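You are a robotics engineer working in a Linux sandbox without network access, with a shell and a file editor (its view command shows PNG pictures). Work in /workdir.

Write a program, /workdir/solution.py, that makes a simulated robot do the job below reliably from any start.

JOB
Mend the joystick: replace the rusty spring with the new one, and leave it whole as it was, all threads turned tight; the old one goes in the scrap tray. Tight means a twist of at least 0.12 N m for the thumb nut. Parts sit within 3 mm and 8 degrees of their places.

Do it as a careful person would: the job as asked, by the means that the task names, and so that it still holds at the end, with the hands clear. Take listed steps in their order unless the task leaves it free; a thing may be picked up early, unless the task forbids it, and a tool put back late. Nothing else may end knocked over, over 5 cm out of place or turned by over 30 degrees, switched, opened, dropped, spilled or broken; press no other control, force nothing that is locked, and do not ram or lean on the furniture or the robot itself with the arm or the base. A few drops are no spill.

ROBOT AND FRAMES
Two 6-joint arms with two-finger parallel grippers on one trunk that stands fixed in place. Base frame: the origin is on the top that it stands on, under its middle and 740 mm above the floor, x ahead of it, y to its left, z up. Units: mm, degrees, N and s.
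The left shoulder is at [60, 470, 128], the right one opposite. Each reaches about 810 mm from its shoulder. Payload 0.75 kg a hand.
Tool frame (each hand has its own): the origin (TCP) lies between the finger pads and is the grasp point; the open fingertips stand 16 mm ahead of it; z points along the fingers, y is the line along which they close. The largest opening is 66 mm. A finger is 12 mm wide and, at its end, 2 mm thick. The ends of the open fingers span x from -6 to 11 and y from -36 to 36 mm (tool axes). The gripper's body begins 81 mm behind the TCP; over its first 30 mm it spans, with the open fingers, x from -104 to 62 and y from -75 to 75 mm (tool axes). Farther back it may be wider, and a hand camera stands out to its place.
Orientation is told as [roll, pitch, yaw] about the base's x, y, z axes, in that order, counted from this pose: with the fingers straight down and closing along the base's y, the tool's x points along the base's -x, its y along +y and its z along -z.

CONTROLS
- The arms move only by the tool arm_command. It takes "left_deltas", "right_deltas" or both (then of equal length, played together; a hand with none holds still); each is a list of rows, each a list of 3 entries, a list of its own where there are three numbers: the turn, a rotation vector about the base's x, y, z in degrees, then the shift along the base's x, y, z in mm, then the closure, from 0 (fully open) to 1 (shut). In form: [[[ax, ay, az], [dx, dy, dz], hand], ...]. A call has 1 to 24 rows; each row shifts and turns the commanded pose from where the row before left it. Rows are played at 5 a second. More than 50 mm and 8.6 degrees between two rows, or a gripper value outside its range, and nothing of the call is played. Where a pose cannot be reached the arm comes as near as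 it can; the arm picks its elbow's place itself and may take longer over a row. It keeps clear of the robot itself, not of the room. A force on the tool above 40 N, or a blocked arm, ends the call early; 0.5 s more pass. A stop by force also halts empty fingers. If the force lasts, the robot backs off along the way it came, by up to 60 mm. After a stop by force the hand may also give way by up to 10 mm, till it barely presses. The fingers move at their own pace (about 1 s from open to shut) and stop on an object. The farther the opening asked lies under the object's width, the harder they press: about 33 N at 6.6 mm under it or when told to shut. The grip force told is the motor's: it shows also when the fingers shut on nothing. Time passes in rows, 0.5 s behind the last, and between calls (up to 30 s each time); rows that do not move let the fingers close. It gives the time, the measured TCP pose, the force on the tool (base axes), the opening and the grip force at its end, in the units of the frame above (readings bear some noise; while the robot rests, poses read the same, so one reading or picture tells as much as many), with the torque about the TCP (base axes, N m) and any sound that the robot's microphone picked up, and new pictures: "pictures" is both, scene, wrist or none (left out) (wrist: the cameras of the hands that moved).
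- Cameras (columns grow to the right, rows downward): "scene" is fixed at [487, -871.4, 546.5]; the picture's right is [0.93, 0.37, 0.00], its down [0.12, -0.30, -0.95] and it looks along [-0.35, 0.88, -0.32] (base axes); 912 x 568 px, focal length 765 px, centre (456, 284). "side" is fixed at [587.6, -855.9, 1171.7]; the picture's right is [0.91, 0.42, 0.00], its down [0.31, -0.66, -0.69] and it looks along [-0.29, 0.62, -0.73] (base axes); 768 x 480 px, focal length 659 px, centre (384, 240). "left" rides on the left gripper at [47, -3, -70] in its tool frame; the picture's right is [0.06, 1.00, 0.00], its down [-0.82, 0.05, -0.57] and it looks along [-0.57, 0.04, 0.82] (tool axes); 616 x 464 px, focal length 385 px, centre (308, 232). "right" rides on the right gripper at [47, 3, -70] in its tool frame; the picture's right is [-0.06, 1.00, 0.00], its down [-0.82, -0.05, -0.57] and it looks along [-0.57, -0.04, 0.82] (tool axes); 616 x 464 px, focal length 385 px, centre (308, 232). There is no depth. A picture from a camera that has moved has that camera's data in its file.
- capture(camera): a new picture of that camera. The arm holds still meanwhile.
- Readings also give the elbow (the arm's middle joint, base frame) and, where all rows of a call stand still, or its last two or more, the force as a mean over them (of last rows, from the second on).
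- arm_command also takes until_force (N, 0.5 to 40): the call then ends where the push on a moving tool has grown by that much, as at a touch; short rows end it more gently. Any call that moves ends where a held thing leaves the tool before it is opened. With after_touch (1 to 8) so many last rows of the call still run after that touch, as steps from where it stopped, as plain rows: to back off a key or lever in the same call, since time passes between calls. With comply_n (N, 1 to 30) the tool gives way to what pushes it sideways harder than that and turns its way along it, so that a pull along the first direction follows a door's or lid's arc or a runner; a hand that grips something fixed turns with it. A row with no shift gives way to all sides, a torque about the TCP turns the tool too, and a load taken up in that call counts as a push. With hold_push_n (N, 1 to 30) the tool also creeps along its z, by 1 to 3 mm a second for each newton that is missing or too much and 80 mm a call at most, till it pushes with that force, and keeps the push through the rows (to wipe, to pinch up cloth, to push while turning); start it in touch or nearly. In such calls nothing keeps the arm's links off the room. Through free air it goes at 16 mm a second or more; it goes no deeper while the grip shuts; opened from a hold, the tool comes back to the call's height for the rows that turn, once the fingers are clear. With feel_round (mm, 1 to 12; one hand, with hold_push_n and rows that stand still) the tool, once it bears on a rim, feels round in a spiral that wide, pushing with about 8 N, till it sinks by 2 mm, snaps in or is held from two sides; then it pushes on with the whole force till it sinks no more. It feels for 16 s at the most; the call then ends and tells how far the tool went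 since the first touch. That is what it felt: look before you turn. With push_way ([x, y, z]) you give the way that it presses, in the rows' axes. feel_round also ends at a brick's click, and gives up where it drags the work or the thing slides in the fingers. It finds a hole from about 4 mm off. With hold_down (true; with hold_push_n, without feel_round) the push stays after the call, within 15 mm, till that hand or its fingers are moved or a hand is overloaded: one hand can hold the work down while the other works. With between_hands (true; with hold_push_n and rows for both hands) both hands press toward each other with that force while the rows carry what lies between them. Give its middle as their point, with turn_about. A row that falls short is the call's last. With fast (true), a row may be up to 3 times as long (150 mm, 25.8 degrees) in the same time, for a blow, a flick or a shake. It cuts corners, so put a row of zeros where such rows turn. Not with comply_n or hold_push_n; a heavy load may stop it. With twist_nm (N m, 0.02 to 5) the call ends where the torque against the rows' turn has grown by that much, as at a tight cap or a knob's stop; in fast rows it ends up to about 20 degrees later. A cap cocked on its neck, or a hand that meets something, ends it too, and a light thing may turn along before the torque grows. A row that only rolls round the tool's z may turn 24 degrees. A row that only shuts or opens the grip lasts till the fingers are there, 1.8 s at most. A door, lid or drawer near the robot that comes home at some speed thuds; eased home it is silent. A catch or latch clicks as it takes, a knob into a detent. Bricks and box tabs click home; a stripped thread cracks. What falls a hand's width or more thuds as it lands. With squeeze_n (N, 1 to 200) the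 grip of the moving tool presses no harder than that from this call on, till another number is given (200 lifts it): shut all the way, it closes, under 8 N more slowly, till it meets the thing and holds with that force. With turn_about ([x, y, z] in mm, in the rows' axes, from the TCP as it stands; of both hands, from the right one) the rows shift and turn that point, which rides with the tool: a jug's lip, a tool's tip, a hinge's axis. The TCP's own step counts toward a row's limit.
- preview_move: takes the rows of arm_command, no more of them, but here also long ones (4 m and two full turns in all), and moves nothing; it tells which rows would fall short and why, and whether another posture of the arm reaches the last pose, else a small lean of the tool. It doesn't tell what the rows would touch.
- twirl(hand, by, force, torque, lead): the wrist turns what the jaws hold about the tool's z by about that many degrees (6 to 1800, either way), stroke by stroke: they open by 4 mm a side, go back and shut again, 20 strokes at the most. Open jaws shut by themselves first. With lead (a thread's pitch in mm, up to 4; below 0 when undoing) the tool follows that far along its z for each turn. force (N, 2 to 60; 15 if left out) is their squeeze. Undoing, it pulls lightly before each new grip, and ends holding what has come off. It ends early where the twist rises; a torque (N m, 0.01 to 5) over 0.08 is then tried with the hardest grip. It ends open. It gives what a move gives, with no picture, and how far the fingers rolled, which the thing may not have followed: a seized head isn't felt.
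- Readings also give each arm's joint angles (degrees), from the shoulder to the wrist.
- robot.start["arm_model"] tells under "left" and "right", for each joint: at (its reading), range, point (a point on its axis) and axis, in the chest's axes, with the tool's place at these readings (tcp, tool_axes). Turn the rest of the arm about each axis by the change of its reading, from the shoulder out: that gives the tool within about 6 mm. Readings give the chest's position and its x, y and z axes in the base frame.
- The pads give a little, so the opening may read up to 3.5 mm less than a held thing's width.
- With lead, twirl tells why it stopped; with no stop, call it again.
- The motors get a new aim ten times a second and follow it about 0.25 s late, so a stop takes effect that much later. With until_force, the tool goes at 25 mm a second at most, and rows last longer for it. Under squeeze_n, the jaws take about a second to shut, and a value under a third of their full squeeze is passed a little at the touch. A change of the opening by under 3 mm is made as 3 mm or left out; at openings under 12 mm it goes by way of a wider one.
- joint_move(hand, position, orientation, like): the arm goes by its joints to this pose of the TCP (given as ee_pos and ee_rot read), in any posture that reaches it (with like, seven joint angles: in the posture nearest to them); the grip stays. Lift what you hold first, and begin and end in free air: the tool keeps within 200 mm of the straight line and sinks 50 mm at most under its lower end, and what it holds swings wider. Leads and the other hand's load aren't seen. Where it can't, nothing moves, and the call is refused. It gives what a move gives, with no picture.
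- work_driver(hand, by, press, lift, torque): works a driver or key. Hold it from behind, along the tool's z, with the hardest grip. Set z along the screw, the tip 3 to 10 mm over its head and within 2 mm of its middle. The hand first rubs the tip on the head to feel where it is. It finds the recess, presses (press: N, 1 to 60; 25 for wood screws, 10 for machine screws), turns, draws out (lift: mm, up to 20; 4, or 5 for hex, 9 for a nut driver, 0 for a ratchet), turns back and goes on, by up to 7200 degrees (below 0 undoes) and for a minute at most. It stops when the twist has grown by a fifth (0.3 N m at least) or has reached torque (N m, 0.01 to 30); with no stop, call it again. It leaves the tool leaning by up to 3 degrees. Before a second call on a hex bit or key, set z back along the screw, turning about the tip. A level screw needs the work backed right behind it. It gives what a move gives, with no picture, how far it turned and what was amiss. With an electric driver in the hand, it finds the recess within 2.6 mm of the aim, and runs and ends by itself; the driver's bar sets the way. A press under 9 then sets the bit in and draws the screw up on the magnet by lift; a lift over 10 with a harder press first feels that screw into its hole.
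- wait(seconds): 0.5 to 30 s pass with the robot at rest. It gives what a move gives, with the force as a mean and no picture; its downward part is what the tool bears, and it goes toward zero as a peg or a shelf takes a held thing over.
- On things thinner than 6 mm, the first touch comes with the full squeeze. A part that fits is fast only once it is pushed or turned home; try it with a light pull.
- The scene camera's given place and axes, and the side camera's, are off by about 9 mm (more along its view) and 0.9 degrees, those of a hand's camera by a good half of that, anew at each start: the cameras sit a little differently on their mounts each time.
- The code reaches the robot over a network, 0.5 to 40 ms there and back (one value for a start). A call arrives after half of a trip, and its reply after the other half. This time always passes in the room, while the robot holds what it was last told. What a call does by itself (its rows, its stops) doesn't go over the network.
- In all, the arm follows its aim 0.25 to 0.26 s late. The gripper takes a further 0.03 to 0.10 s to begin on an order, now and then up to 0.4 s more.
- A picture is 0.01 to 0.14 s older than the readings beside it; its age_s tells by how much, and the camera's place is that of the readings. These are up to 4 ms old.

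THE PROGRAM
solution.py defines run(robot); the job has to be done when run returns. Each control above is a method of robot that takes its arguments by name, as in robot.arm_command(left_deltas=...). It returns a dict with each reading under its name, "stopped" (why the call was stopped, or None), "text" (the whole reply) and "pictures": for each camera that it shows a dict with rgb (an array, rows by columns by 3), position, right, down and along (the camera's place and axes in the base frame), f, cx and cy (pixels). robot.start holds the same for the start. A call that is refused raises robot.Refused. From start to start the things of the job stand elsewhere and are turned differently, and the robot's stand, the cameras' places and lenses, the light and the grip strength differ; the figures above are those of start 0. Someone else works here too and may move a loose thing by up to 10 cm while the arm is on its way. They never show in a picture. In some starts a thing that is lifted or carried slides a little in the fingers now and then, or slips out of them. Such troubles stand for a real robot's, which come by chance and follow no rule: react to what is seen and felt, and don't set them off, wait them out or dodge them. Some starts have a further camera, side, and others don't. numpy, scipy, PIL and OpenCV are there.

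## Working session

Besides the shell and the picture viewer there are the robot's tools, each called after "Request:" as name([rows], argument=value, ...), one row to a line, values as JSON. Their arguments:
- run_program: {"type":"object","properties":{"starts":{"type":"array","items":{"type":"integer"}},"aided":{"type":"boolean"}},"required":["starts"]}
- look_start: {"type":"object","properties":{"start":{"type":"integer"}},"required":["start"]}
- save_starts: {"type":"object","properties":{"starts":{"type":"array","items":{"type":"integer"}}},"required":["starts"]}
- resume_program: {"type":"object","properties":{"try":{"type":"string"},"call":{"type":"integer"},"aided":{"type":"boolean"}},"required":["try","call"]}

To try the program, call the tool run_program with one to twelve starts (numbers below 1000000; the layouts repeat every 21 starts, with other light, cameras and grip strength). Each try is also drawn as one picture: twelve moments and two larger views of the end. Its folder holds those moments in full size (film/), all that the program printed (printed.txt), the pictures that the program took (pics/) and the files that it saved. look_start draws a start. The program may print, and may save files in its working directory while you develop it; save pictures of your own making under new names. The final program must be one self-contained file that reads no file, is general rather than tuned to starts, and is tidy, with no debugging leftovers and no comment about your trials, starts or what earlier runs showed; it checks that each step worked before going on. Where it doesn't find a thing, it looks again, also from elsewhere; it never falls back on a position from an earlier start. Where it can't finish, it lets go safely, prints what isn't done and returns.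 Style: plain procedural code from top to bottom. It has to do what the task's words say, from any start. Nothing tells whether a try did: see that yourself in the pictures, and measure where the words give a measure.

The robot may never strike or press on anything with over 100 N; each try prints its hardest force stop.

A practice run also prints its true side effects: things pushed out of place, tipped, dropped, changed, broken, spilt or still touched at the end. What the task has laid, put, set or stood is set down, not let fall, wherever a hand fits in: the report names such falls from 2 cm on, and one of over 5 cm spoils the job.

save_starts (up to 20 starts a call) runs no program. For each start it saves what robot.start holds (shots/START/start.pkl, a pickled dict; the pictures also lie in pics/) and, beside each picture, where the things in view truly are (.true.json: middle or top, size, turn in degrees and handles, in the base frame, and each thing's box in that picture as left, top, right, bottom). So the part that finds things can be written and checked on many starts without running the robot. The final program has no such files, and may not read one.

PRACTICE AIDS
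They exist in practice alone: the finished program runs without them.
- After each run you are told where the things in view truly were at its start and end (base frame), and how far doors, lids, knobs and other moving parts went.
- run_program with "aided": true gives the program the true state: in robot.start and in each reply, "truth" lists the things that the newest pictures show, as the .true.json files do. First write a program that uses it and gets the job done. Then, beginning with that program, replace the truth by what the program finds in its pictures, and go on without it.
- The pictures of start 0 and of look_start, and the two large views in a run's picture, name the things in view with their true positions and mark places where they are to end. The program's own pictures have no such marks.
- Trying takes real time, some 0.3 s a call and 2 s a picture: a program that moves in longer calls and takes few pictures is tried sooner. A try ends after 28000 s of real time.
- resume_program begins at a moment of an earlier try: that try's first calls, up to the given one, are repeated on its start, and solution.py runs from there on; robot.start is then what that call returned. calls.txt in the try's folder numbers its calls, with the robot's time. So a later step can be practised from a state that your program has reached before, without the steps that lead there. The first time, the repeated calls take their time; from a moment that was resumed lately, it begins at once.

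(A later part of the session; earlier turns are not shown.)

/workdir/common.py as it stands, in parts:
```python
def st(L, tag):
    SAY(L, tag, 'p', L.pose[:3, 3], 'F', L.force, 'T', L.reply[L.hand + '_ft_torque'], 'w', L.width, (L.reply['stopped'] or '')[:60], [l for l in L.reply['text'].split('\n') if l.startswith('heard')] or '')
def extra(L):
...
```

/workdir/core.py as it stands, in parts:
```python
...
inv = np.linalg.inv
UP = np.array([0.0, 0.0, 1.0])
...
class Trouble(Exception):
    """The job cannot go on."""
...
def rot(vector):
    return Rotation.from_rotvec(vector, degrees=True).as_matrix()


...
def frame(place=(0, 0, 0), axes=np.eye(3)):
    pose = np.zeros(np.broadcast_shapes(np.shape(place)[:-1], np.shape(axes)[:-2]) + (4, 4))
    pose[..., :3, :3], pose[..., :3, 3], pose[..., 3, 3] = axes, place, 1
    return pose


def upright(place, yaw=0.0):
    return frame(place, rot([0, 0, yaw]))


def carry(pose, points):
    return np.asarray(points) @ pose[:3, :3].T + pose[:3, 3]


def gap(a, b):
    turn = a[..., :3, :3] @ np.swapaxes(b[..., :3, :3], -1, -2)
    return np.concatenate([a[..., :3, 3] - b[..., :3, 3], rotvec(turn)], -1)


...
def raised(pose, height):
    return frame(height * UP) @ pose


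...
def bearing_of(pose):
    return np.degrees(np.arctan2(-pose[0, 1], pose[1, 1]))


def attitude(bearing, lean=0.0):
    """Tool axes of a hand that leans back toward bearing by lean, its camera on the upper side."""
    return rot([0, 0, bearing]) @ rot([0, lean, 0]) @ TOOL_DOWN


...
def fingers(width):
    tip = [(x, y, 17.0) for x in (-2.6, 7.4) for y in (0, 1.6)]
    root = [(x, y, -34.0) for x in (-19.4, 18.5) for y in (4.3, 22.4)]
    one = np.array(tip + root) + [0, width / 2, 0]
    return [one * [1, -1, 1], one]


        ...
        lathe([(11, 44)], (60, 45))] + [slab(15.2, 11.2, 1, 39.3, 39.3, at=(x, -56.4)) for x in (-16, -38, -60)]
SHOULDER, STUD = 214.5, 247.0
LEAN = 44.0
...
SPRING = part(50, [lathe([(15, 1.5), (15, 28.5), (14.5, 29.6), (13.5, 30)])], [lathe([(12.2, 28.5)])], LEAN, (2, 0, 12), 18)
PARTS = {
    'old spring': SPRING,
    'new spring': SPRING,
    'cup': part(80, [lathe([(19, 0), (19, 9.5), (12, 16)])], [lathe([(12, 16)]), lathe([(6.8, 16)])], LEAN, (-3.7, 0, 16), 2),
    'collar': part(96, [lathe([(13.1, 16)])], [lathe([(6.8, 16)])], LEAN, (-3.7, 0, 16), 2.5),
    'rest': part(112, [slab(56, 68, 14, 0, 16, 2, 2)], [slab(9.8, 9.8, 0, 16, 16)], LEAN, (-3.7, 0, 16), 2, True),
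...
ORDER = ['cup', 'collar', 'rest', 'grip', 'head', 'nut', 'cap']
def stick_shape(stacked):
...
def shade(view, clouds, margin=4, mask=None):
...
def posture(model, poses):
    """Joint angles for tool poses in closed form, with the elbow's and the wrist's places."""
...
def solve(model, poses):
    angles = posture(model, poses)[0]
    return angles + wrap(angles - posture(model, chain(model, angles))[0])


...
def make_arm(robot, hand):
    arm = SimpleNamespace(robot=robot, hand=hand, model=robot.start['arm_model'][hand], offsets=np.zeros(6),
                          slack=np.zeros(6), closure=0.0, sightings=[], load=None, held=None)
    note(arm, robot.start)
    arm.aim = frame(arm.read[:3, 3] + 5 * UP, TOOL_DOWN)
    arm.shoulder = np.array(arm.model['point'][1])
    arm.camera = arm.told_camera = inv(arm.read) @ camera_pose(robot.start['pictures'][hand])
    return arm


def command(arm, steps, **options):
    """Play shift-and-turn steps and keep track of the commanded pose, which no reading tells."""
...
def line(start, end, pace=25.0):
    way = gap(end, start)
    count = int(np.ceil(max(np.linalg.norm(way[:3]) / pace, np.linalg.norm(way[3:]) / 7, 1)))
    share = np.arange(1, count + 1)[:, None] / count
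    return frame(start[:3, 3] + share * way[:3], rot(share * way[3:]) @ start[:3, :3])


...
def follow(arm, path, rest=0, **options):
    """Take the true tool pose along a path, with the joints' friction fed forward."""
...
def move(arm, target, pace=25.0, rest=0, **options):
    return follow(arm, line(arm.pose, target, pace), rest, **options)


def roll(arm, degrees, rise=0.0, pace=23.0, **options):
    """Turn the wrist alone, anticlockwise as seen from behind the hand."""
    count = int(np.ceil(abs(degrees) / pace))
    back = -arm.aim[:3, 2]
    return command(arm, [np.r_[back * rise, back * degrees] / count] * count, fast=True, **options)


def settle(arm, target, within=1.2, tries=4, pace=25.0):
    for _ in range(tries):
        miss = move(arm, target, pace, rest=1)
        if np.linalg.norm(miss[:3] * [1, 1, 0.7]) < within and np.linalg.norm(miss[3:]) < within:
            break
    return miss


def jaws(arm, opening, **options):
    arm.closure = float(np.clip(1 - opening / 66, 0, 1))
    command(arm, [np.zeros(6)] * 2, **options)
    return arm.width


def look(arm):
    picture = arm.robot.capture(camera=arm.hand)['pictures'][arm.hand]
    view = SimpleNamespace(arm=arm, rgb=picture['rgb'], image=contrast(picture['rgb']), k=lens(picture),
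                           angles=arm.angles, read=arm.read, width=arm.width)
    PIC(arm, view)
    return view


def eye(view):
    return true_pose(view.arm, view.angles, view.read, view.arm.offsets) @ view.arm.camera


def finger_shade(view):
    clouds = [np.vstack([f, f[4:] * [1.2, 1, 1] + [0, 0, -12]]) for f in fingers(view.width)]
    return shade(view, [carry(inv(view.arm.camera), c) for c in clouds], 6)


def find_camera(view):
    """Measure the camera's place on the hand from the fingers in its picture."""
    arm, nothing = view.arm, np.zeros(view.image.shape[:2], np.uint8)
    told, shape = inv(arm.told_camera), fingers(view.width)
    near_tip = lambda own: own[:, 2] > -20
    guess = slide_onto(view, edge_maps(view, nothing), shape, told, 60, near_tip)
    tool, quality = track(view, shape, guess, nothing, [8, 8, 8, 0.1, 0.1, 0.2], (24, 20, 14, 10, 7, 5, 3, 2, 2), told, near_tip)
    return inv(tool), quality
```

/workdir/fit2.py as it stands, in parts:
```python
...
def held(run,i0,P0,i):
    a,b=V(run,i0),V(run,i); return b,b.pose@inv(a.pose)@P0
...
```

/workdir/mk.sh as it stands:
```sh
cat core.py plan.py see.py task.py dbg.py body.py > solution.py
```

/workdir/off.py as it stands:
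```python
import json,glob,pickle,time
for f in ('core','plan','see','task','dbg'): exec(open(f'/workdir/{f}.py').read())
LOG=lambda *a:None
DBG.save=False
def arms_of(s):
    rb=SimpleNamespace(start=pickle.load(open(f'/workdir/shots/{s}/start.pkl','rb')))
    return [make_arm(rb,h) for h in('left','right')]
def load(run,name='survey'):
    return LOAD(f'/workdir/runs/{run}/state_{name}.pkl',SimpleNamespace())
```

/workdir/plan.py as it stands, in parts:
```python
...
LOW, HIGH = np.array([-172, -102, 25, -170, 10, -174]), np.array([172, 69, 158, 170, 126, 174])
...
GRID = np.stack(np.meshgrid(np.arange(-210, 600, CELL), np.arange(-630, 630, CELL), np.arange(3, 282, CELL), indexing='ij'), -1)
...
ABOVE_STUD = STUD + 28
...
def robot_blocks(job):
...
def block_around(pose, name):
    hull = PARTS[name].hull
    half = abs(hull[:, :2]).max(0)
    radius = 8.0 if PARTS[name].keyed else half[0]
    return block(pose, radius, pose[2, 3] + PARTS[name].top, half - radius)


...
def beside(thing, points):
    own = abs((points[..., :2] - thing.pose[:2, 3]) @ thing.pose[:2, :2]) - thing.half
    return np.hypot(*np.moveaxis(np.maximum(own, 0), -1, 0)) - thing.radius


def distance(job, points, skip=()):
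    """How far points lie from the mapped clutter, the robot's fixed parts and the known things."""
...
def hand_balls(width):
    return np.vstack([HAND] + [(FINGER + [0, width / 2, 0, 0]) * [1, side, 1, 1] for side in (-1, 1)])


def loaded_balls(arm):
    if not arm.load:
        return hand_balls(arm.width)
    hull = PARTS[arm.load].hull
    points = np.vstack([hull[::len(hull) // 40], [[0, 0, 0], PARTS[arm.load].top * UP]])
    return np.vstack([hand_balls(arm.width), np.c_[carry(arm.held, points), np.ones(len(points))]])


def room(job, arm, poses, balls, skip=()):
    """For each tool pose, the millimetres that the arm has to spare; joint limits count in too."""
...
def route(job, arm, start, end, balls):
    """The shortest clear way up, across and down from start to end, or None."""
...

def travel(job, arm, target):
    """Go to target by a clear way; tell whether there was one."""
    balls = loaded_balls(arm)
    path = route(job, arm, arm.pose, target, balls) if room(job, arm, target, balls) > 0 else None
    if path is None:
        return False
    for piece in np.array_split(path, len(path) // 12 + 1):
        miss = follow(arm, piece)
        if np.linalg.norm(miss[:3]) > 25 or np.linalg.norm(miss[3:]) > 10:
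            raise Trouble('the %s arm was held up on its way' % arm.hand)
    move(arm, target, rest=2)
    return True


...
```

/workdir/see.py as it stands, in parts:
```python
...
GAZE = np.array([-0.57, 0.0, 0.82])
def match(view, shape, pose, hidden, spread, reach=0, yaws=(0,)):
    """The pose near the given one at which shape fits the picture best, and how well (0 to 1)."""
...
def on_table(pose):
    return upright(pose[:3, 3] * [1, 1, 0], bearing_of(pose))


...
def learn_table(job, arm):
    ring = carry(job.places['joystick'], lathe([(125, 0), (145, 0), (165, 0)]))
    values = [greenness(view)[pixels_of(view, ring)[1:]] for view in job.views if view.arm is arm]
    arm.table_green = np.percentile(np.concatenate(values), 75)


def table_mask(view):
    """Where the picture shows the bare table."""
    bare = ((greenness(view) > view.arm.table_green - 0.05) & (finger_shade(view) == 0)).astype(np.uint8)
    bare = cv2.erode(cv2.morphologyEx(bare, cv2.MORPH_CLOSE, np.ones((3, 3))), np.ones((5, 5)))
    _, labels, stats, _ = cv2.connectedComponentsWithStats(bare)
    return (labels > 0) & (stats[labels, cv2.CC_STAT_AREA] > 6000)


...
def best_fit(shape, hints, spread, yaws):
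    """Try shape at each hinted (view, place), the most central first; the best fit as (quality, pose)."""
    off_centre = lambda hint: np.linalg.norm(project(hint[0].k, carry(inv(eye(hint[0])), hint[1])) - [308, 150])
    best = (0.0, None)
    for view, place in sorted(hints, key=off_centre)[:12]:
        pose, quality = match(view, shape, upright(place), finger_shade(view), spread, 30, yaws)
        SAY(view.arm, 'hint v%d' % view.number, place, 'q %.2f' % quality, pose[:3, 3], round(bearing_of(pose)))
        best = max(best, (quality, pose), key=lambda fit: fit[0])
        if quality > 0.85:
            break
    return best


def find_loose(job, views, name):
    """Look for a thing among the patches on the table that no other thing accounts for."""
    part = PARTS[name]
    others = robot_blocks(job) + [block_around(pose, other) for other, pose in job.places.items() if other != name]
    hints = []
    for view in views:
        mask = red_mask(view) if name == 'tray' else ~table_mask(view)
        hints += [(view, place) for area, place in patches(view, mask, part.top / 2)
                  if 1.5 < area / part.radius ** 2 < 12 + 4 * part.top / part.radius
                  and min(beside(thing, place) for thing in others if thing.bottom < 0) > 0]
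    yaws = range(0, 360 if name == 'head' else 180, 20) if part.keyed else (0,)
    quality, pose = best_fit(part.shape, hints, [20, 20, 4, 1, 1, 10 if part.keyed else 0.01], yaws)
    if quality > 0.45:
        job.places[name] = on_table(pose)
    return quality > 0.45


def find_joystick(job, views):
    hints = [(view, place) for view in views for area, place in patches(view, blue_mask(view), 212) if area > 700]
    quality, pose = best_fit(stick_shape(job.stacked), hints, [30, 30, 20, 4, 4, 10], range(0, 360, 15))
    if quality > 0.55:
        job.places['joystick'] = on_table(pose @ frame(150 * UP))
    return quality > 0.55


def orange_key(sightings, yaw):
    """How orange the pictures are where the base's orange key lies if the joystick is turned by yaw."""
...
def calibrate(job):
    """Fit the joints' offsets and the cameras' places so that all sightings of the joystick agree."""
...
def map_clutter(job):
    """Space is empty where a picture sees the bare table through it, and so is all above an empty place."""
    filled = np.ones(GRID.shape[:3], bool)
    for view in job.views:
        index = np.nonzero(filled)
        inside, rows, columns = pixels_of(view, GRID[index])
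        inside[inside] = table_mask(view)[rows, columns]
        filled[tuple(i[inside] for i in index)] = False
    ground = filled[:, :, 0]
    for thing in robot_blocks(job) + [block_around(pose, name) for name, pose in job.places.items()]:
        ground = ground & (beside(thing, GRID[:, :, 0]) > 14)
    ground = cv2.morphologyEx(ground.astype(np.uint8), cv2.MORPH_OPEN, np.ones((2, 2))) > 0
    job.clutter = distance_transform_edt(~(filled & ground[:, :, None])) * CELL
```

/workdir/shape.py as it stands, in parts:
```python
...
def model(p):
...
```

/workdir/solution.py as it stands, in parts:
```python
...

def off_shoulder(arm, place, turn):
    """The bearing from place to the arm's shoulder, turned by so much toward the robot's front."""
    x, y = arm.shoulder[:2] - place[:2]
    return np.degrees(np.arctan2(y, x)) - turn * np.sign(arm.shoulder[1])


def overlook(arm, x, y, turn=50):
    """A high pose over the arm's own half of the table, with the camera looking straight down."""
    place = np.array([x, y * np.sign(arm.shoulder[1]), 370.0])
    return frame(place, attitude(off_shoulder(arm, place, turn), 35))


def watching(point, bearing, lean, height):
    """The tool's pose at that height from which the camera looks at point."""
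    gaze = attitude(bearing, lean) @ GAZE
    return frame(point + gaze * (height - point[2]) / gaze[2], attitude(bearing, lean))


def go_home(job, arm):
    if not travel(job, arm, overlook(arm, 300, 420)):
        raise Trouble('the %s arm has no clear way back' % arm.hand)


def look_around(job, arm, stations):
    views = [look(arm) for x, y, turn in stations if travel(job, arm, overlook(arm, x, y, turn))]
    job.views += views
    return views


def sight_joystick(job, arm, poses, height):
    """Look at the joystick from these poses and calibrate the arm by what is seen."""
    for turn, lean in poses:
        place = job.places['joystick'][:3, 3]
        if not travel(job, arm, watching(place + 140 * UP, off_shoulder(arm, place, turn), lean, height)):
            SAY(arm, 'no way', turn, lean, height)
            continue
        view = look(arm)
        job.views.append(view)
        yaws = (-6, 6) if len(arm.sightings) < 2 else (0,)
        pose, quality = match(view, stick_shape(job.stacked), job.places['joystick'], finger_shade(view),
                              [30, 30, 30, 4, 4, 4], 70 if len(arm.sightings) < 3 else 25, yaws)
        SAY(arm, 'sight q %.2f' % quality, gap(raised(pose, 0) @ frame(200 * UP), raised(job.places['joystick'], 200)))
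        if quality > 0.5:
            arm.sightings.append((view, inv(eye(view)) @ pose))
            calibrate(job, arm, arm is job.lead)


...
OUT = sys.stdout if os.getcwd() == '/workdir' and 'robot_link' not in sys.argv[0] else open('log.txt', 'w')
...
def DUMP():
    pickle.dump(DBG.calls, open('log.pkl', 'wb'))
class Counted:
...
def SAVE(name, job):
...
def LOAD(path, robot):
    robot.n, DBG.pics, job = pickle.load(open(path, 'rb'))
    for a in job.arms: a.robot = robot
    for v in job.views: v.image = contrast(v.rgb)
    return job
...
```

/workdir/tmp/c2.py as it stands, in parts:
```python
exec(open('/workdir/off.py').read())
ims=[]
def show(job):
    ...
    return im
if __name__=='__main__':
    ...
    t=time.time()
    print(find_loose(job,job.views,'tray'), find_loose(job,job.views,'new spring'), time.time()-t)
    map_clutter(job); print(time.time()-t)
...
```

View /workdir/tmp/m.png

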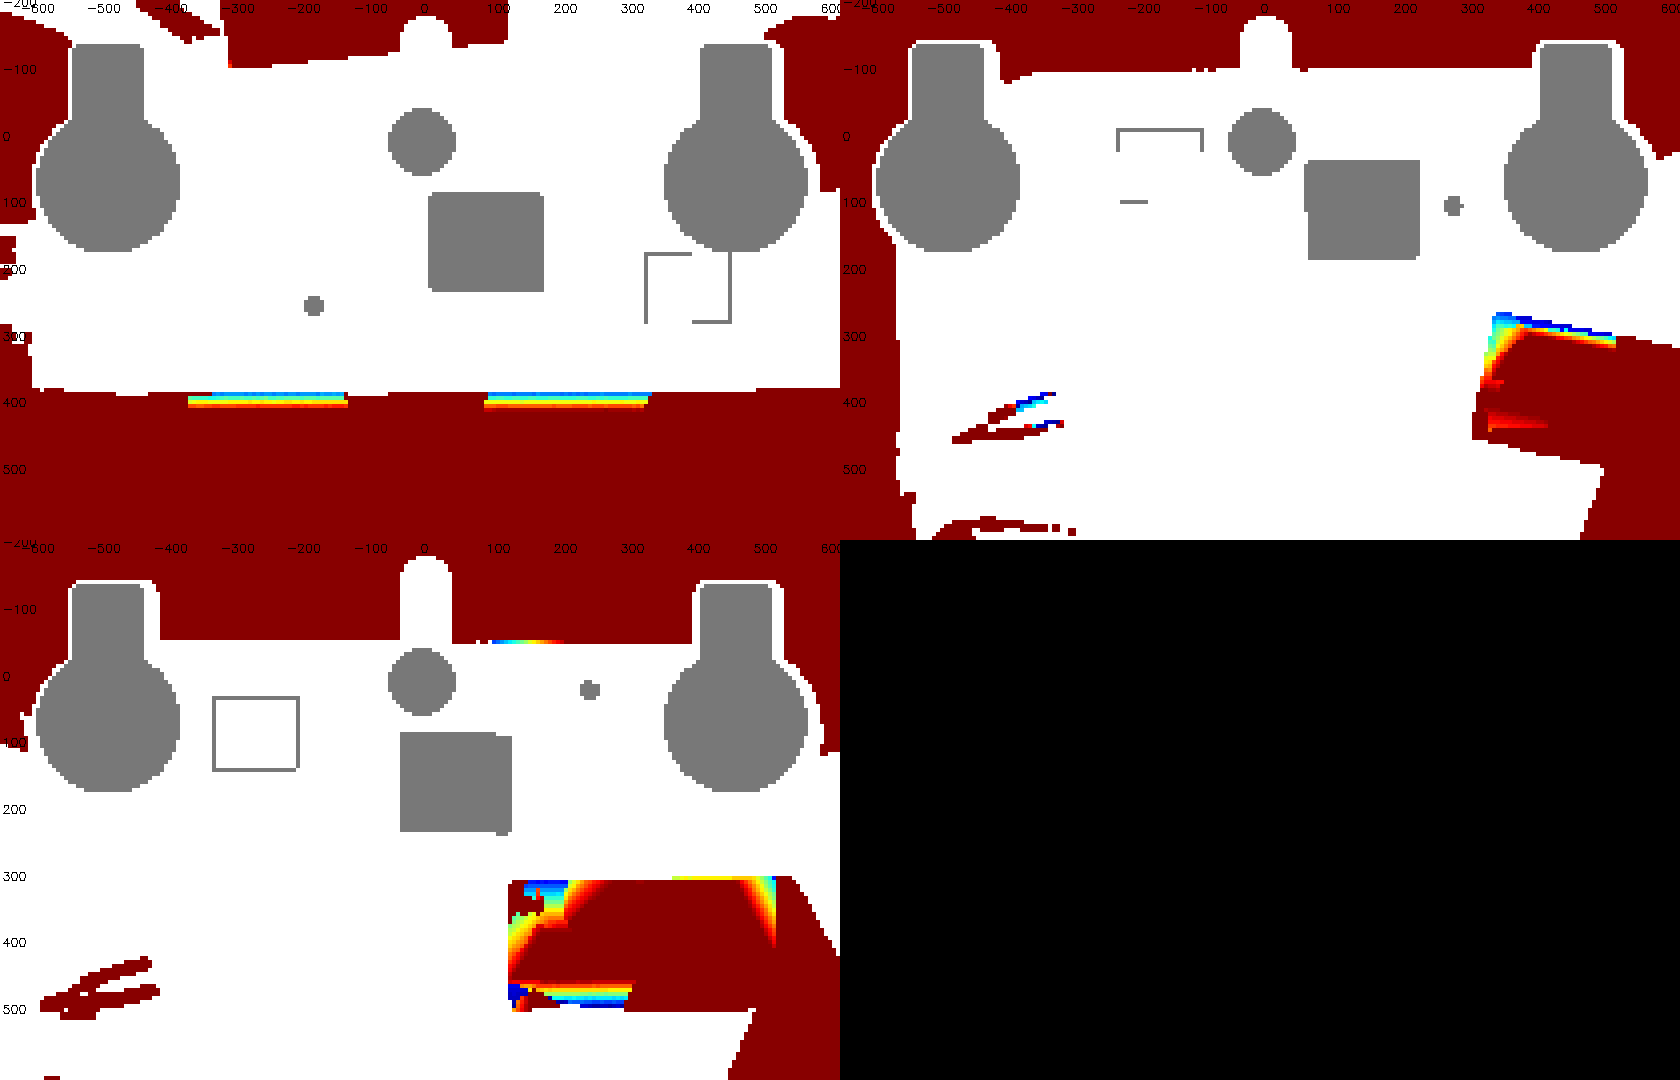

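```bash
cd /workdir && python3 - <<'EOF'
s=open('core.py').read()
s=s.replace('''slack=np.zeros(6), closure=0.0, sightings=[], load=None, held=None)''','''slack=np.zeros(6), closure=0.0, sightings=[], load=None, held=None, away=False)''')
s=s.replace('''def roll(arm, degrees, rise=0.0, pace=23.0, **options):
    """Turn the wrist alone, anticlockwise as seen from behind the hand."""
    count = int(np.ceil(abs(degrees) / pace))
    back = -arm.aim[:3, 2]
    return command(arm, [np.r_[back * rise, back * degrees] / count] * count, fast=True, **options)
''','''def roll(arm, degrees, rise=0.0, pace=23.0, **options):
    """Turn the wrist alone, anticlockwise as seen from behind the hand."""
    count = int(abs(degrees) / pace) + 1
    back = -arm.aim[:3, 2]
    return command(arm, [np.r_[back * rise, back * degrees] / count] * count, **options)


def retreat(arm, aim):
    """Go back to an earlier commanded pose, which takes off a push that has built up since."""
    path = np.concatenate([[arm.aim], line(arm.aim, aim, 5)])
    command(arm, list(gap(path[1:], path[:-1])))
''')
s=s.replace('''angles=arm.angles, read=arm.read, width=arm.width)''','''angles=arm.angles, read=arm.read, width=arm.width, load=arm.load, held=arm.held)''')
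s=s.replace('''def find_camera(view):''','''def hand_shade(view):
    load = [carry(inv(view.arm.camera) @ view.held, PARTS[view.load].hull)] if view.load else []
    return shade(view, load, 5, finger_shade(view))


def find_camera(view):''')
s=s.replace("    return inv(tool), quality\n","    return quality, inv(tool)\n")
open('core.py','w').write(s)

s=open('see.py').read()
s=s.replace("(finger_shade(view) == 0)).astype","(hand_shade(view) == 0)).astype")
s=s.replace("match(view, shape, upright(place), finger_shade(view), spread, 30, yaws)","match(view, shape, upright(place), hand_shade(view), spread, 30, yaws)")
s=s.replace('''    others = robot_blocks(job) + [block_around(pose, other) for other, pose in job.places.items() if other != name]
''','''    others = footprints(job, name)
''').replace("for thing in others if thing.bottom < 0) > 0]","for thing in others) > 0]")
s=s.replace('''    for thing in robot_blocks(job) + [block_around(pose, name) for name, pose in job.places.items()]:
''','''    for thing in footprints(job):
''')
s=s.replace('''def find_loose(''','''def footprints(job, skip=None):
    blocks = robot_blocks(job) + [block_around(pose, name) for name, pose in job.places.items() if name != skip]
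    return [thing for thing in blocks if thing.bottom < 0]


def find_loose(''')
open('see.py','w').write(s)

s=open('plan.py').read()
a=s.index('def travel(')
s=s[:a]+'''def off_shoulder(arm, place, turn):
    """The bearing from place to the arm's shoulder, turned by so much toward the robot's front."""
    x, y = arm.shoulder[:2] - place[:2]
    return np.degrees(np.arctan2(y, x)) - turn * np.sign(arm.shoulder[1])


def overlook(arm, x, y, turn=50):
    """A high pose over the arm's own half of the table, with the camera looking straight down."""
    place = np.array([x, y * np.sign(arm.shoulder[1]), 370.0])
    return frame(place, attitude(off_shoulder(arm, place, turn), 35))


def go_home(job, arm):
    if arm.away and not any(travel(job, arm, overlook(arm, x, 420)) for x in (300, 260, 340)):
        raise Trouble('the %s arm has no clear way back' % arm.hand)
    arm.away = False


def travel(job, arm, target):
    """Go to target by a clear way, with the other arm out of it; tell whether there was one."""
    balls = loaded_balls(arm)
    path = route(job, arm, arm.pose, target, balls) if room(job, arm, target, balls) > 0 else None
    if path is None:
        return False
    for other in job.arms:
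        if other is not arm:
            go_home(job, other)
    arm.away = True
    for piece in np.array_split(path, len(path) // 12 + 1):
        miss = follow(arm, piece)
        if np.linalg.norm(miss[:3]) > 25 or np.linalg.norm(miss[3:]) > 10:
            raise Trouble('the %s arm was held up on its way' % arm.hand)
    move(arm, target, rest=2)
    return True


def travel_to_first(job, arm, choices, target):
    """Go to the target of the first choice that has a clear way, and return that choice."""
    for choice in choices[:15]:
        if travel(job, arm, target(choice)):
            return choice
    raise Trouble('the %s arm has no clear way to its next place' % arm.hand)


def grasp(name, bearing, lean=None):
    """The tool's pose in the part's frame."""
    part = PARTS[name]
    if lean in (None, part.lean):
        return frame(part.height * UP - attitude(bearing, part.lean) @ part.pad, attitude(bearing, part.lean))
    return frame(max(part.height, 8) * UP - attitude(bearing, lean) @ [2, 0, 12], attitude(bearing, lean))


def grasps(name, lean=None):
    return [grasp(name, bearing, lean) for bearing in ((90, 270) if PARTS[name].keyed else range(0, 360, 10))]


def opening(name):
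    return min(PARTS[name].width + 22, 66)


def ease(arm, poses):
    """A mild liking for postures near the middle of the joints' ranges."""
    angles = posture(arm.model, poses)[0] - arm.offsets
    cramped = np.maximum(8 - np.minimum(angles - LOW, HIGH - angles), 0).sum(-1)
    return -2 * cramped - abs(angles - [0, 0, 95, 0, 75, 0]) @ [0, 0, 0.03, 0.03, 0.02, 0.008]


def ranked(job, arm, name, place, holds, rise, skip, cost=0):
    """The holds on a part at place that can be come down to from rise above, the roomiest first."""
    tools = place @ np.array(holds)
    columns = np.stack([raised(tools, h) for h in np.linspace(0, rise, 5)], 1)
    spare = room(job, arm, columns, hand_balls(opening(name)), skip).min(-1)
    return [holds[i] for i in np.argsort(cost - np.minimum(spare, 28) - ease(arm, tools)) if spare[i] > 3]


def seat_of(job, name):
    return raised(job.places['joystick'], PARTS[name].seat)


def stick_grasps(job, arm, name, holds=None):
    return ranked(job, arm, name, seat_of(job, name), holds or grasps(name), ABOVE_STUD - PARTS[name].seat, ['stick'])


def table_grasps(job, arm, name, holds=None):
    return ranked(job, arm, name, job.places[name], holds or grasps(name), 60, [name])


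def parking_spots(job, arm, name, hold, keep_clear=()):
    """Poses on the table for a part held by hold, the roomiest and nearest first."""
    part, places = PARTS[name], GRID[::3, ::3, 0].reshape(-1, 3) * [1, 1, 0]
    far = np.linalg.norm(places - job.places['joystick'][:3, 3], axis=1)
    spare = distance(job, places + 3 * UP) - part.radius
    spare = np.minimum(spare, beside(block_around(job.places['tray'], 'tray'), places) - part.radius)
    for x, y, z, r in keep_clear:
        sideways = np.maximum(np.hypot(places[:, 0] - x, places[:, 1] - y) - part.radius, 0)
        spare = np.minimum(spare, np.hypot(sideways, max(z - part.top, 0)) - r)
    good = (spare > 16) & (far < 360)
    if not good.any():
        return []
    yaws = np.arange(0, 360, 20)
    poses = frame(places[good, None], rot(yaws[:, None] * UP)).reshape(-1, 4, 4)
    spare = np.minimum(np.repeat(spare[good], len(yaws)), room(job, arm, poses @ hold, hand_balls(opening(name))))
    merit = np.minimum(spare, 30) + ease(arm, poses @ hold) - 0.015 * np.repeat(far[good], len(yaws))
    return [poses[i] for i in np.argsort(-merit)[:60] if spare[i] > 8]


def claim(name, place, hold):
    """Balls that cover a part and the hand that takes it."""
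    balls = hand_balls(opening(name))
    return list(np.c_[carry(place @ hold, balls[:, :3]), balls[:, 3]]) + [np.r_[place[:3, 3], PARTS[name].radius]]


def plan_parking(job, arm, name, hold):
    """Spots for a part that leave room for the grasps still to come."""
    keep_clear = []
    if 'new spring' in job.places:
        holds = next(filter(None, (table_grasps(job, other, 'new spring') for other in job.arms)), [])
        keep_clear += claim('new spring', job.places['new spring'], holds[0]) if holds else []
    for later in job.stacked[1:4] if 'old spring' in job.stacked else []:
        spots = parking_spots(job, arm, later, grasp(later, 90), keep_clear)
        keep_clear += claim(later, spots[0], grasp(later, 90)) if spots else []
    return parking_spots(job, arm, name, hold, keep_clear) or parking_spots(job, arm, name, hold)
'''
open('plan.py','w').write(s)
EOF
cat > task.py <<'EOF'


# ---------------------------------------------------------------- the survey

STATIONS = np.array([(300, 420, 80), (420, 220, 80), (200, 280, 50), (20, 260, 30), (130, 80, 60), (330, 10, 30)])
SIDES = [(35, 52), (80, 35), (110, 0), (150, -15), (180, -5), (-150, -20), (-35, 52)]


def watching(arm, point, turn, lean, height):
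    """The tool's pose at that height from which the camera looks at point."""
    axes = attitude(off_shoulder(arm, point, turn), lean)
    gaze = axes @ GAZE
    return frame(point + gaze * (height - point[2]) / gaze[2], axes)


def look_around(job, shift):
    views = [look(arm) for arm in job.arms for x, y, turn in STATIONS + shift if travel(job, arm, overlook(arm, x, y, turn))]
    job.views += views
    return views


def measure_arms(job):
    """Look at the joystick from all sides and calibrate the arms by what is seen; tell whether that went well."""
    job.arms.sort(key=lambda arm: np.linalg.norm(arm.shoulder - job.places['joystick'][:3, 3]))
    for arm in job.arms:
        arm.sightings = []
    for arm in job.arms:
        for turn, lean in SIDES:
            if not travel(job, arm, watching(arm, job.places['joystick'][:3, 3] + 140 * UP, turn, lean, 345)):
                continue
            job.views.append(view := look(arm))
            count = len(arm.sightings)
            pose, quality = match(view, stick_shape(job.stacked), job.places['joystick'], finger_shade(view),
                                  [30, 30, 30, 4, 4, 4], 70 if count < 3 else 25, (-6, 0, 6) if count < 2 else (0,))
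            SAY(arm, 'sight q %.2f' % quality, gap(pose @ frame(200 * UP), raised(job.places['joystick'], 200)))
            if quality > 0.55:
                arm.sightings.append((view, inv(eye(view)) @ pose))
                if orange_key(job.arms[0].sightings, 180) > orange_key(job.arms[0].sightings, 0) + 0.6:
                    job.places['joystick'] = job.places['joystick'] @ upright((0, 0, 0), 180)
                    for each in job.arms:
                        each.sightings = [(v, seen @ upright((0, 0, 0), 180)) for v, seen in each.sightings]
                calibrate(job)
    return len(job.arms[0].sightings) >= 5 and len(job.arms[1].sightings) >= 2


def survey(job):
    shifts = [(0, 0, 0), (40, -50, 25), (-40, 40, 45)]
    for shift in shifts:
        views = look_around(job, shift)
        for arm in job.arms:
            quality, arm.finger_camera = max((find_camera(v) for v in job.views if v.arm is arm), key=lambda fit: fit[0])
            arm.camera = arm.finger_camera
            SAY(arm, 'camera q %.2f' % quality, gap(arm.camera, arm.told_camera))
        if find_joystick(job, views) and measure_arms(job):
            break
    else:
        raise Trouble('the joystick was not found')
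    for arm in job.arms:
        learn_table(job, arm)
        SAY(arm, 'offsets', arm.offsets, 'cam', gap(arm.camera, arm.finger_camera), 'J', job.places['joystick'][:3, 3], round(bearing_of(job.places['joystick']), 1))
    for name in ('tray', 'new spring'):
        if not (find_loose(job, job.views, name) or any(find_loose(job, look_around(job, s), name) for s in shifts[1:])):
            raise Trouble('the %s was not found' % name)
    map_clutter(job)


# ---------------------------------------------------------------- looking closely

def check_hold(arm, view):
    """Measure how the held part lies in the fingers, which close along its own x."""
    shape, hidden = PARTS[arm.load].shape, finger_shade(view)
    fits = [match(view, shape, arm.pose @ arm.held, hidden, [0.5, 3, 2, 2, 0.3, 0.3], reach) for reach in (0, 24)]
    pose, quality = max(fits, key=lambda fit: fit[1])
    SAY(arm, 'hold', arm.load, 'q', [round(float(f[1]), 2) for f in fits], gap(inv(arm.pose @ arm.held) @ pose, np.eye(4)))
    if quality > 0.35:
        arm.held = view.held = inv(arm.pose) @ pose


def sight_stick(job, view, level, hidden, rise_spread=1.0):
    """The pose of the stick's point at that level as the picture shows it, or None."""
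    shape = [cloud - level * UP for cloud in stick_shape(job.stacked)]
    guess = raised(job.places['joystick'], level)
    fits = [match(view, shape, guess, hidden, [4, 4, rise_spread, 0.15, 0.15, 2], reach) for reach in (0, 24)]
    pose, quality = max(fits, key=lambda fit: fit[1])
    SAY(view.arm, 'stick q', [round(float(f[1]), 2) for f in fits], gap(pose, guess))
    return pose if quality > 0.45 else None


def resight(job, arm, level):
    """Correct the held part's and the joystick's places; tell whether the joystick is about where it was."""
    view = look(arm)
    if arm.load:
        check_hold(arm, view)
    pose = sight_stick(job, view, level, hand_shade(view))
    if pose is not None:
        job.places['joystick'] = on_table(pose)
    return pose is not None


def inspect(job, arm, name, height):
    """Measure a part that is on the stick but not counted in its stack yet; its pose in the joystick's frame."""
    view, part = look(arm), PARTS[name]
    spread = [2, 2, 4, 0.5, 0.5, 3 if part.keyed else 0.01]
    fits = [match(view, part.shape, raised(job.places['joystick'], height), finger_shade(view), spread, r) for r in (0, 24)]
    pose, quality = max(fits, key=lambda fit: fit[1])
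    stick = sight_stick(job, view, height, shade(view, [carry(inv(eye(view)) @ pose, part.hull)], 5, finger_shade(view)))
    if stick is None or quality < 0.35:
        SAY(arm, 'inspect', name, 'FAILED q %.2f' % quality)
        return None
    job.places['joystick'] = on_table(stick)
    SAY(arm, 'inspect', name, 'q %.2f' % quality, gap(frame(height * UP) @ inv(stick) @ pose, frame(part.seat * UP)))
    return frame(height * UP) @ inv(stick) @ pose


def spot(job, arm, name):
    """Correct the place of a thing on the table; tell whether it is about where it was."""
    view, part = look(arm), PARTS[name]
    if arm.load:
        check_hold(arm, view)
    spread = [15, 15, 2, 0.5, 0.5, 5 if part.keyed else 0.01]
    fits = [match(view, part.shape, job.places[name], hand_shade(view), spread, reach) for reach in (0, 40)]
    pose, quality = max(fits, key=lambda fit: fit[1])
    SAY(arm, 'spot', name, 'q', [round(float(f[1]), 2) for f in fits], gap(pose, job.places[name]))
    if quality > 0.45:
        job.places[name] = on_table(pose)
    return quality > 0.45


def hunt(job, arm, name):
    """Look from several sides for a thing that is not where it was."""
    last = job.places[name]
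    for turn, lean in SIDES:
        if not travel(job, arm, watching(arm, last[:3, 3] + PARTS[name].top * UP, turn, lean, 345)):
            continue
        view = look(arm)
        if name == 'joystick':
            pose, quality = match(view, stick_shape(job.stacked), last, hand_shade(view), [30, 30, 3, 1, 1, 10], 130,
                                  range(-45, 46, 15))
            if quality > 0.55:
                job.places[name] = on_table(pose)
                return
        elif find_loose(job, [view], name):
            SAY(arm, 'hunted', name, gap(job.places[name], last))
            return
    raise Trouble('the %s is not to be found' % name)


# ---------------------------------------------------------------- taking and leaving

def close_on(job, arm, name, place, hold):
    """Come down round a part at place and close on it; tell whether it is between the fingers."""
    settle(arm, raised(place @ hold, 8), pace=8)
    miss = settle(arm, place @ hold, 1.0, 5, pace=4)
    width = jaws(arm, 0)
    SAY(arm, 'closed on', name, 'width', width, 'miss', miss, 'F', arm.force)
    if not -5 < width - PARTS[name].width < 3:
        release(arm, name)
        return False
    if not PARTS[name].keyed:
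        place = upright(place[:3, 3], bearing_of(arm.pose) - 90)
    arm.load, arm.held = name, inv(arm.pose) @ place
    arm.held[1, 3] = 0
    job.places.pop(name, None)
    return True


def release(arm, name, rise=26):
    arm.load = None
    jaws(arm, opening(name))
    settle(arm, raised(arm.pose, rise), 2.5, 3, pace=7)
    command(arm, [np.zeros(6)])


def pick(job, arm, name, holds):
    """Take a part from the table; tell whether there was a grasp for it."""
    for _ in range(5):
        choices, place = table_grasps(job, arm, name, holds), job.places[name]
        if not choices:
            return False
        jaws(arm, opening(name))
        hold = travel_to_first(job, arm, choices, lambda hold: raised(place @ hold, 50))
        if not spot(job, arm, name):
            hunt(job, arm, name)
        elif np.linalg.norm(gap(job.places[name], place)) < 12 and close_on(job, arm, name, job.places[name], hold):
            move(arm, raised(arm.pose, 25), pace=6, rest=2)
            check_hold(arm, look(arm))
            return True
    raise Trouble('the %s could not be picked up' % name)


def set_down(job, arm, place):
    name, tool = arm.load, place @ inv(arm.held)
    settle(arm, raised(tool, 4), 1.5, 3, pace=9)
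    move(arm, raised(tool, -1.5), pace=2.5)
    SAY(arm, 'set down', name, gap(arm.pose @ arm.held, place), 'F', arm.force)
    job.places[name] = upright(np.r_[(arm.pose @ arm.held)[:2, 3], place[2, 3]], bearing_of(place))
    release(arm, name, 50)


def park(job, arm, hold=None):
    """Stand the held part on the table where the hand has room to take it again by hold."""
    name = arm.load
    spots = plan_parking(job, arm, name, inv(arm.held) if hold is None else hold)
    place = travel_to_first(job, arm, spots, lambda place: raised(place, 40) @ inv(arm.held))
    check_hold(arm, look(arm))
    set_down(job, arm, place)
    if not spot(job, arm, name):
        hunt(job, arm, name)


def scrap(job, arm):
    """Stand the held part in the tray."""
    name = arm.load
    places = [upright((x, y, 4), yaw) for x in (0, -18, 18) for y in (0, -12, 12) for yaw in range(0, 360, 15)]
    for _ in range(4):
        tray, holds = job.places['tray'], [place @ inv(arm.held) for place in places]
        holds = ranked(job, arm, name, tray, holds, 70, [], [0.1 * np.linalg.norm(place[:2, 3]) for place in places])
        hold = travel_to_first(job, arm, holds, lambda hold: raised(tray @ hold, 70))
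        if not spot(job, arm, 'tray'):
            hunt(job, arm, 'tray')
        elif np.linalg.norm(gap(job.places['tray'], tray)) < 12:
            set_down(job, arm, job.places['tray'] @ hold @ arm.held)
            return
    raise Trouble('the tray could not be reached')


# ---------------------------------------------------------------- work on the stick

def come_over_stick(job, arm, name, holds=None):
    """Bring the hand over the stud as if it held the part there, and return the hold it has there."""
    for _ in range(4):
        before = job.places['joystick']
        hold = travel_to_first(job, arm, stick_grasps(job, arm, name, holds), lambda hold: raised(before, ABOVE_STUD) @ hold)
        if not resight(job, arm, STUD):
            hunt(job, arm, 'joystick')
        elif np.linalg.norm(gap(job.places['joystick'], before)) < 12:
            return hold
    raise Trouble('the joystick could not be reached')


def grip_on_stick(job, arm, name):
    for _ in range(3):
        jaws(arm, opening(name))
        hold = come_over_stick(job, arm, name)
        settle(arm, raised(seat_of(job, name) @ hold, 24), 2.0, 2, pace=15)
        if resight(job, arm, PARTS[name].seat) and close_on(job, arm, name, seat_of(job, name), hold):
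            job.stacked.remove(name)
            return
        move(arm, raised(job.places['joystick'], ABOVE_STUD) @ hold, pace=12)
    raise Trouble('the %s could not be gripped' % name)


def held_height(arm):
    return (arm.pose @ arm.held)[2, 3]


def draw_up(arm, height):
    """Draw the held part straight up the shaft till its underside is at that height."""
    start, low = arm.pose, held_height(arm)
    for _ in range(25):
        if held_height(arm) > height - 1.5:
            return
        miss = move(arm, raised(start, min(held_height(arm) + 25, height) - low), pace=4)
        SAY(arm, '  up', round(held_height(arm), 1), miss, 'F', arm.force)
    raise Trouble('the %s does not come off' % arm.load)


def comes_free(job, arm):
    """Lift the held part a little; tell whether the joystick stayed on the table, else set it back."""
    aim, low = arm.aim, held_height(arm)
    for _ in range(12):
        if held_height(arm) < low + 7:
            move(arm, raised(arm.pose, 3), pace=1.5)
            SAY(arm, '  pull', round(held_height(arm) - low, 1), 'lead', gap(arm.aim, arm.read)[:3], 'F', arm.force)
    command(arm, [np.zeros(6)])
    view = look(arm)
    check_hold(arm, view)
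    stick = sight_stick(job, view, low, hand_shade(view), 6)
    if held_height(arm) > low + 4 and (stick is None or stick[2, 3] - low < (held_height(arm) - low) / 2):
        return True
    retreat(arm, aim)
    return False


def wrist_left(arm, way):
    """How far the wrist can still roll, anticlockwise (way 1) or clockwise (-1)."""
    return 160 + way * np.sign(arm.model['axis'][0][2]) * arm.angles[5]


def grip_nut(job, arm, way, height):
    """Wind the open hand back and close it on the nut; the nut's height as seen."""
    roll(arm, -way * wrist_left(arm, -way), fast=True)
    command(arm, [np.zeros(6)])
    for _ in range(3):
        seen = inspect(job, arm, 'nut', height)
        if seen is not None:
            height = float(np.clip(seen[2, 3], PARTS['nut'].seat, THREAD_START))
            place = upright(raised(job.places['joystick'], height)[:3, 3], bearing_of(arm.pose))
            miss = settle(arm, raised(place @ grasp('nut', 0), max(0, 224 - height) * 0.8 - 2), 0.9, 6, pace=4)
            width = jaws(arm, 0)
            SAY(arm, 'nut grip', 'miss', miss, 'width', width, 'z', round(arm.pose[2, 3], 1))
            if abs(width - PARTS['nut'].width) < 3.5:
                return height
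            jaws(arm, opening('nut'))
        move(arm, raised(arm.pose, 10), rest=2)
    raise Trouble('the nut could not be gripped')


def unscrew(job, arm):
    jaws(arm, opening('nut'))
    hold = come_over_stick(job, arm, 'nut')
    settle(arm, raised(seat_of(job, 'nut') @ hold, 5), pace=8)
    job.stacked.remove('nut')
    height = PARTS['nut'].seat
    for stroke in range(16):
        height = grip_nut(job, arm, 1, height)
        roll(arm, wrist_left(arm, 1), 0.9 * (height < THREAD_START), fast=True)
        SAY(arm, 'stroke', stroke, 'width', arm.width, 'T', arm.reply[arm.hand + '_ft_torque'], 'F', arm.force)
        if stroke >= 7 and stroke % 2:
            arm.load = 'nut'
            arm.held = inv(arm.pose) @ upright(np.r_[arm.pose[:2, 3], height], bearing_of(arm.pose) - 90)
            if comes_free(job, arm):
                return
            arm.load = None
        jaws(arm, opening('nut'))
    raise Trouble('the nut does not come off')


def take_off(job, arm, name):
    if name == 'nut':
        unscrew(job, arm)
    else:
        grip_on_stick(job, arm, name)
        if not comes_free(job, arm):
            release(arm, name)
            job.stacked.append(name)
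            raise Trouble('the %s is stuck' % name)
    draw_up(arm, STUD + 12)
    move(arm, raised(arm.pose, ABOVE_STUD - held_height(arm)), pace=8)


def feel_round(arm, goal):
    """Keep the push and spiral outward, twisting to and fro, so that a caught part finds its hole."""
    share = np.linspace(0, 1, 23)[1:]
    level, turn = held_height(arm), 5 * np.pi * share
    shifts = 1.8 * np.minimum(share, 4 * (1 - share))[:, None] * np.c_[np.cos(turn), np.sin(turn), 0 * turn]
    twists = 3.0 * PARTS[arm.load].keyed * np.sin(4 * np.pi * share)
    follow(arm, np.array([goal(level, shift, twist) for shift, twist in zip(shifts, twists)]))


def lower(arm, goal, end):
    """Slide the held part down the shaft till its underside is at end; tell whether it got there."""
    catches = [] if PARTS[arm.load] is SPRING else [STUD, SHOULDER]
    while held_height(arm) > end + 0.5:
        now, aim = held_height(arm), arm.aim
        stops = [catch + 3 if now > catch + 5 else catch - 4.5 for catch in catches if now > catch - 1.5]
        target = max([end - 1, now - 14] + stops)
        if target > end and target - 3 in catches:
            settle(arm, goal(target), 0.9, 3, pace=5)
        else:
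            move(arm, goal(target), pace=3)
        SAY(arm, '  down', round(target, 1), gap(arm.pose @ arm.held, goal(target) @ arm.held), 'F', arm.force)
        caught = lambda: held_height(arm) > max(target, end) + 2.8
        if caught():
            feel_round(arm, goal)
            SAY(arm, '  felt', gap(arm.pose @ arm.held, goal(target) @ arm.held), 'F', arm.force)
        if caught():
            retreat(arm, aim)
            return False
        if target < end:
            break
    return True


def press_cap(arm, goal):
    """Push ever harder till the cap snaps home."""
    aim, force = arm.aim, arm.force[2]
    for _ in range(16):
        move(arm, goal(held_height(arm) - 2), pace=1)
        SAY(arm, '  press', gap(arm.pose @ arm.held, goal(238) @ arm.held), 'F', arm.force)
        if 'snap' in arm.reply['text'] or arm.reply['stopped'] or arm.force[2] - force > 32:
            break
    retreat(arm, frame(aim[:3, 3] - [0, 0, 3], aim[:3, :3]))


def put_on(job, arm):
    """Thread the held part onto the stick and leave it at its seat."""
    name = arm.load
    part = PARTS[name]
    end = {'nut': THREAD_START, 'cap': part.seat + 4}.get(name, part.seat)
    yaws = (0,) if part.keyed else range(0, 360, 10)
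    before = inv(arm.held)
    turn = come_over_stick(job, arm, name, [upright((0, 0, 0), yaw) @ before for yaw in yaws]) @ inv(before)

    def goal(height, shift=(0, 0, 0), twist=0.0):
        return job.places['joystick'] @ upright(shift + height * UP, twist) @ turn @ inv(arm.held)

    for attempt in range(8):
        if held_height(arm) > SHOULDER + 2:
            settle(arm, goal(min(held_height(arm), STUD + 7)), 1.5, 2, pace=8)
        else:
            move(arm, goal(held_height(arm) + 2), pace=2, rest=2)
        resight(job, arm, min(held_height(arm), STUD))
        if part is SPRING and held_height(arm) > end + 20:
            if not lower(arm, goal, end + 8):
                continue
            command(arm, [np.zeros(6)])
            resight(job, arm, end)
        if part is SPRING:
            settle(arm, goal(end + 3), 0.7, 6, pace=3)
        if not lower(arm, goal, end):
            continue
        if name == 'cap':
            press_cap(arm, goal)
        hold = turn @ inv(arm.held)
        release(arm, name)
        seen = inspect(job, arm, name, end)
        if seen is None or name == 'nut' or (np.hypot(*seen[:2, 3]) < 1.8 and seen[2, 3] < part.seat + 2):
            job.stacked.append(name)
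            return hold
        if not close_on(job, arm, name, job.places['joystick'] @ upright(seen[:3, 3]), hold):
            break
    raise Trouble('the %s does not go onto its seat' % name)


def tighten(job, arm):
    job.stacked.remove('nut')
    settle(arm, raised(arm.pose, -24), pace=8)
    height, stops = THREAD_START, 0
    for stroke in range(16):
        height = grip_nut(job, arm, -1, height)
        before = arm.angles[5]
        reply = roll(arm, -(40 if stops else wrist_left(arm, -1)), -0.9 * (not stops), 4 if stops else 14, twist_nm=0.16)
        SAY(arm, 'stroke', stroke, 'turned', round(arm.angles[5] - before), 'width', arm.width, 'T', arm.reply[arm.hand + '_ft_torque'], 'F', arm.force)
        stops = stops + 1 if 'torque' in (reply['stopped'] or '') else 0
        jaws(arm, opening('nut'))
        if stops >= 2 and height < PARTS['nut'].seat + 2:
            job.stacked.append('nut')
            release(arm, 'nut')
            return
    raise Trouble('the nut does not tighten')


# ---------------------------------------------------------------- the job

def fetch(job, name):
    """Pick a part up with a hold that suits the stick, moving it to a better place first if need be; the arm used."""
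    for _ in range(3):
        for arm in job.arms:
            holds = stick_grasps(job, arm, name)
            if holds and pick(job, arm, name, holds if PARTS[name].keyed else None):
                return arm
        arm = job.arms[0]
        if not pick(job, arm, name, grasps(name, 0) + grasps(name, 20)):
            break
        park(job, arm, grasp(name, 90))
    raise Trouble('there is no room to grip the %s' % name)


def remove(job, name):
    if name == 'old spring':
        arm = min(job.arms, key=lambda arm: np.linalg.norm(arm.shoulder - job.places['tray'][:3, 3]))
    else:
        arm = job.arms[0]
    take_off(job, arm, name)
    (scrap if name == 'old spring' else park)(job, arm)


def install(job, name):
    arm = fetch(job, name)
    put_on(job, arm)
    leave = arm.pose
    if name == 'nut':
        tighten(job, arm)
    move(arm, raised(arm.pose, ABOVE_STUD - PARTS[name].seat - 26), pace=12)
EOF
sed -i 's/^SHOULDER, STUD = 214.5, 247.0/SHOULDER, THREAD_START, STUD = 214.5, 227.0, 247.0/' core.py
cat > body.py <<'EOF'
import traceback
def run(robot):
    robot = Counted(robot)
    steps = [(remove, name) for name in ORDER[::-1] + ['old spring']] + [(install, name) for name in ['new spring'] + ORDER]
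    if RESUME:
        job = LOAD(RESUME[0], robot); steps = steps[RESUME[1]:]
    else:
        job = SimpleNamespace(arms=[make_arm(robot, hand) for hand in ('left', 'right')], places={}, views=[],
                              stacked=['old spring'] + ORDER, clutter=np.zeros(GRID.shape[:3]))
    try:
        if not RESUME:
            try: survey(job)
            finally: SAVE('survey', job)
            job.views = []
            for a in job.arms: a.sightings = []
        for step, name in steps:
            SAY(job.arms[0], '=====', step.__name__, name)
            SAVE('%s_%s' % (step.__name__, name.replace(' ', '')), job)
            step(job, name)
        for arm in job.arms: go_home(job, arm)
        print('done')
    except Exception as e:
        print('FAILED', repr(e)); traceback.print_exc(file=OUT); OUT.flush()
    finally: DUMP()
RESUME = None
EOF
sh mk.sh; python3 -c "import ast;ast.parse(open('solution.py').read())"; python3 --version
cat > tmp/p3.py <<'EOF'
exec(open('/workdir/tmp/c2.py').read().split("if __name__")[0])
SAY=lambda *a:None
def dry(job):
    L=job.arms[0]; marks=[]; msg=''
    for name in ORDER[::-1]+['old spring']:
        arm=L if name!='old spring' else min(job.arms, key=lambda arm: np.linalg.norm(arm.shoulder - job.places['tray'][:3, 3]))
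        g=stick_grasps(job,arm,name)
        if not g: msg+=name+' NOGRASP '; job.stacked.remove(name); continue
        hold=g[0]; top=raised(job.places['joystick'],ABOVE_STUD)@hold; job.stacked.remove(name)
        msg+='%s %s@%.0f'%(name[:4],arm.hand[0],bearing_of(top))
        if name=='old spring':
            places = [upright((x, y, 4), yaw) for x in (0, -18, 18) for y in (0, -12, 12) for yaw in range(0, 360, 15)]
            h=ranked(job,arm,name,job.places['tray'],[p@hold for p in places],70,[],[0.1 * np.linalg.norm(place[:2, 3]) for place in places])
            msg+=' tray %d %s'%(len(h), h and room(job,arm,job.places['tray']@h[0],hand_balls(52)).round()); 
            if h: marks.append((job.places['tray']@h[0],)*2)
            break
        for k,p in enumerate(plan_parking(job,arm,name,hold)[:15]):
            if route(job,arm,top,raised(p@hold,40),hand_balls(40)) is not None: break
        else: msg+=' NOSPOT '; continue
        msg+='>%d/%.0f '%(k,room(job,arm,p@hold,hand_balls(opening(name)))); job.places[name]=p; marks.append((p,p@hold))
    for arm in job.arms:
        g=table_grasps(job,arm,'new spring'); msg+=' new %s %d'%(arm.hand[0],len(g))
        if g: marks.append((job.places['new spring'],job.places['new spring']@g[0])); break
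    im=show(job); P=lambda p:(int((p[1]+633)/1.5),int((p[0]+213)/1.5))
    for p,tool in marks: cv2.line(im,P(p[:2,3]),P(carry(tool,[-108,0,-98])),(0,0,255),1)
    print(msg); return im
if __name__=='__main__':
  ims=[]
  for r in ('029_start0','029_start3','029_start5'):
    job = load(r); calibrate(job)
    for v in job.views: v.load=None
    for a in job.arms: learn_table(job,a)
    find_loose(job,job.views,'tray'), find_loose(job,job.views,'new spring'); map_clutter(job)
    t=time.time(); ims.append(dry(job)); print(time.time()-t)
  cv2.imwrite('tmp/m.png',np.vstack([np.hstack(ims[:2]),np.hstack([ims[2],ims[2]*0])]))
EOF
python3 tmp/p3.py; python3 - <<'EOF'
exec(open('/workdir/off.py').read())
for a in arms_of(1):
    print(a.model['axis'][0], a.model['axis'][6])
    for b in (0,20): print(solve(a.model, frame([150,100*np.sign(a.shoulder[1]),245],attitude(b))))
EOF
```

```text
Python 3.13.15
cap l@-80>0/32 nut l@-80>0/33 head l@0>0/37 grip l@0>0/31 rest l@0>7/41 coll l@0>0/31 cup l@0>1/43 old  l@0 tray 39 12.0 new l 3
8.287115335464478
cap l@-79>0/41 nut l@-79>0/32 head l@1>0/32 grip l@1>0/31 rest l@1>0/39 coll l@-19>0/30 cup l@-19>0/33 old  r@-79 tray 57 15.0 new l 0 new r 0
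5.283492565155029
cap l@-80>0/33 nut l@-80>0/26 head l@-0>0/17 grip l@-0>0/32 rest l@-0>0/32 coll l@160>0/34 cup l@160>0/30 old  r@-30 tray 60 17.0 new l 5
5.6370861530303955
[0.0, 0.0, -1.0] [0.0141, -0.0106, 0.9998]
[76.3  4.2 81.6  0.1 94.2 76.3]
[76.3  4.2 81.6  0.1 94.2 96.3]
[0.0, 0.0, 1.0] [-0.0181, 0.0004, -0.9998]
[76.3  4.3 81.5  0.  94.2 76.3]
[76.3  4.3 81.5  0.  94.2 56.3]
```

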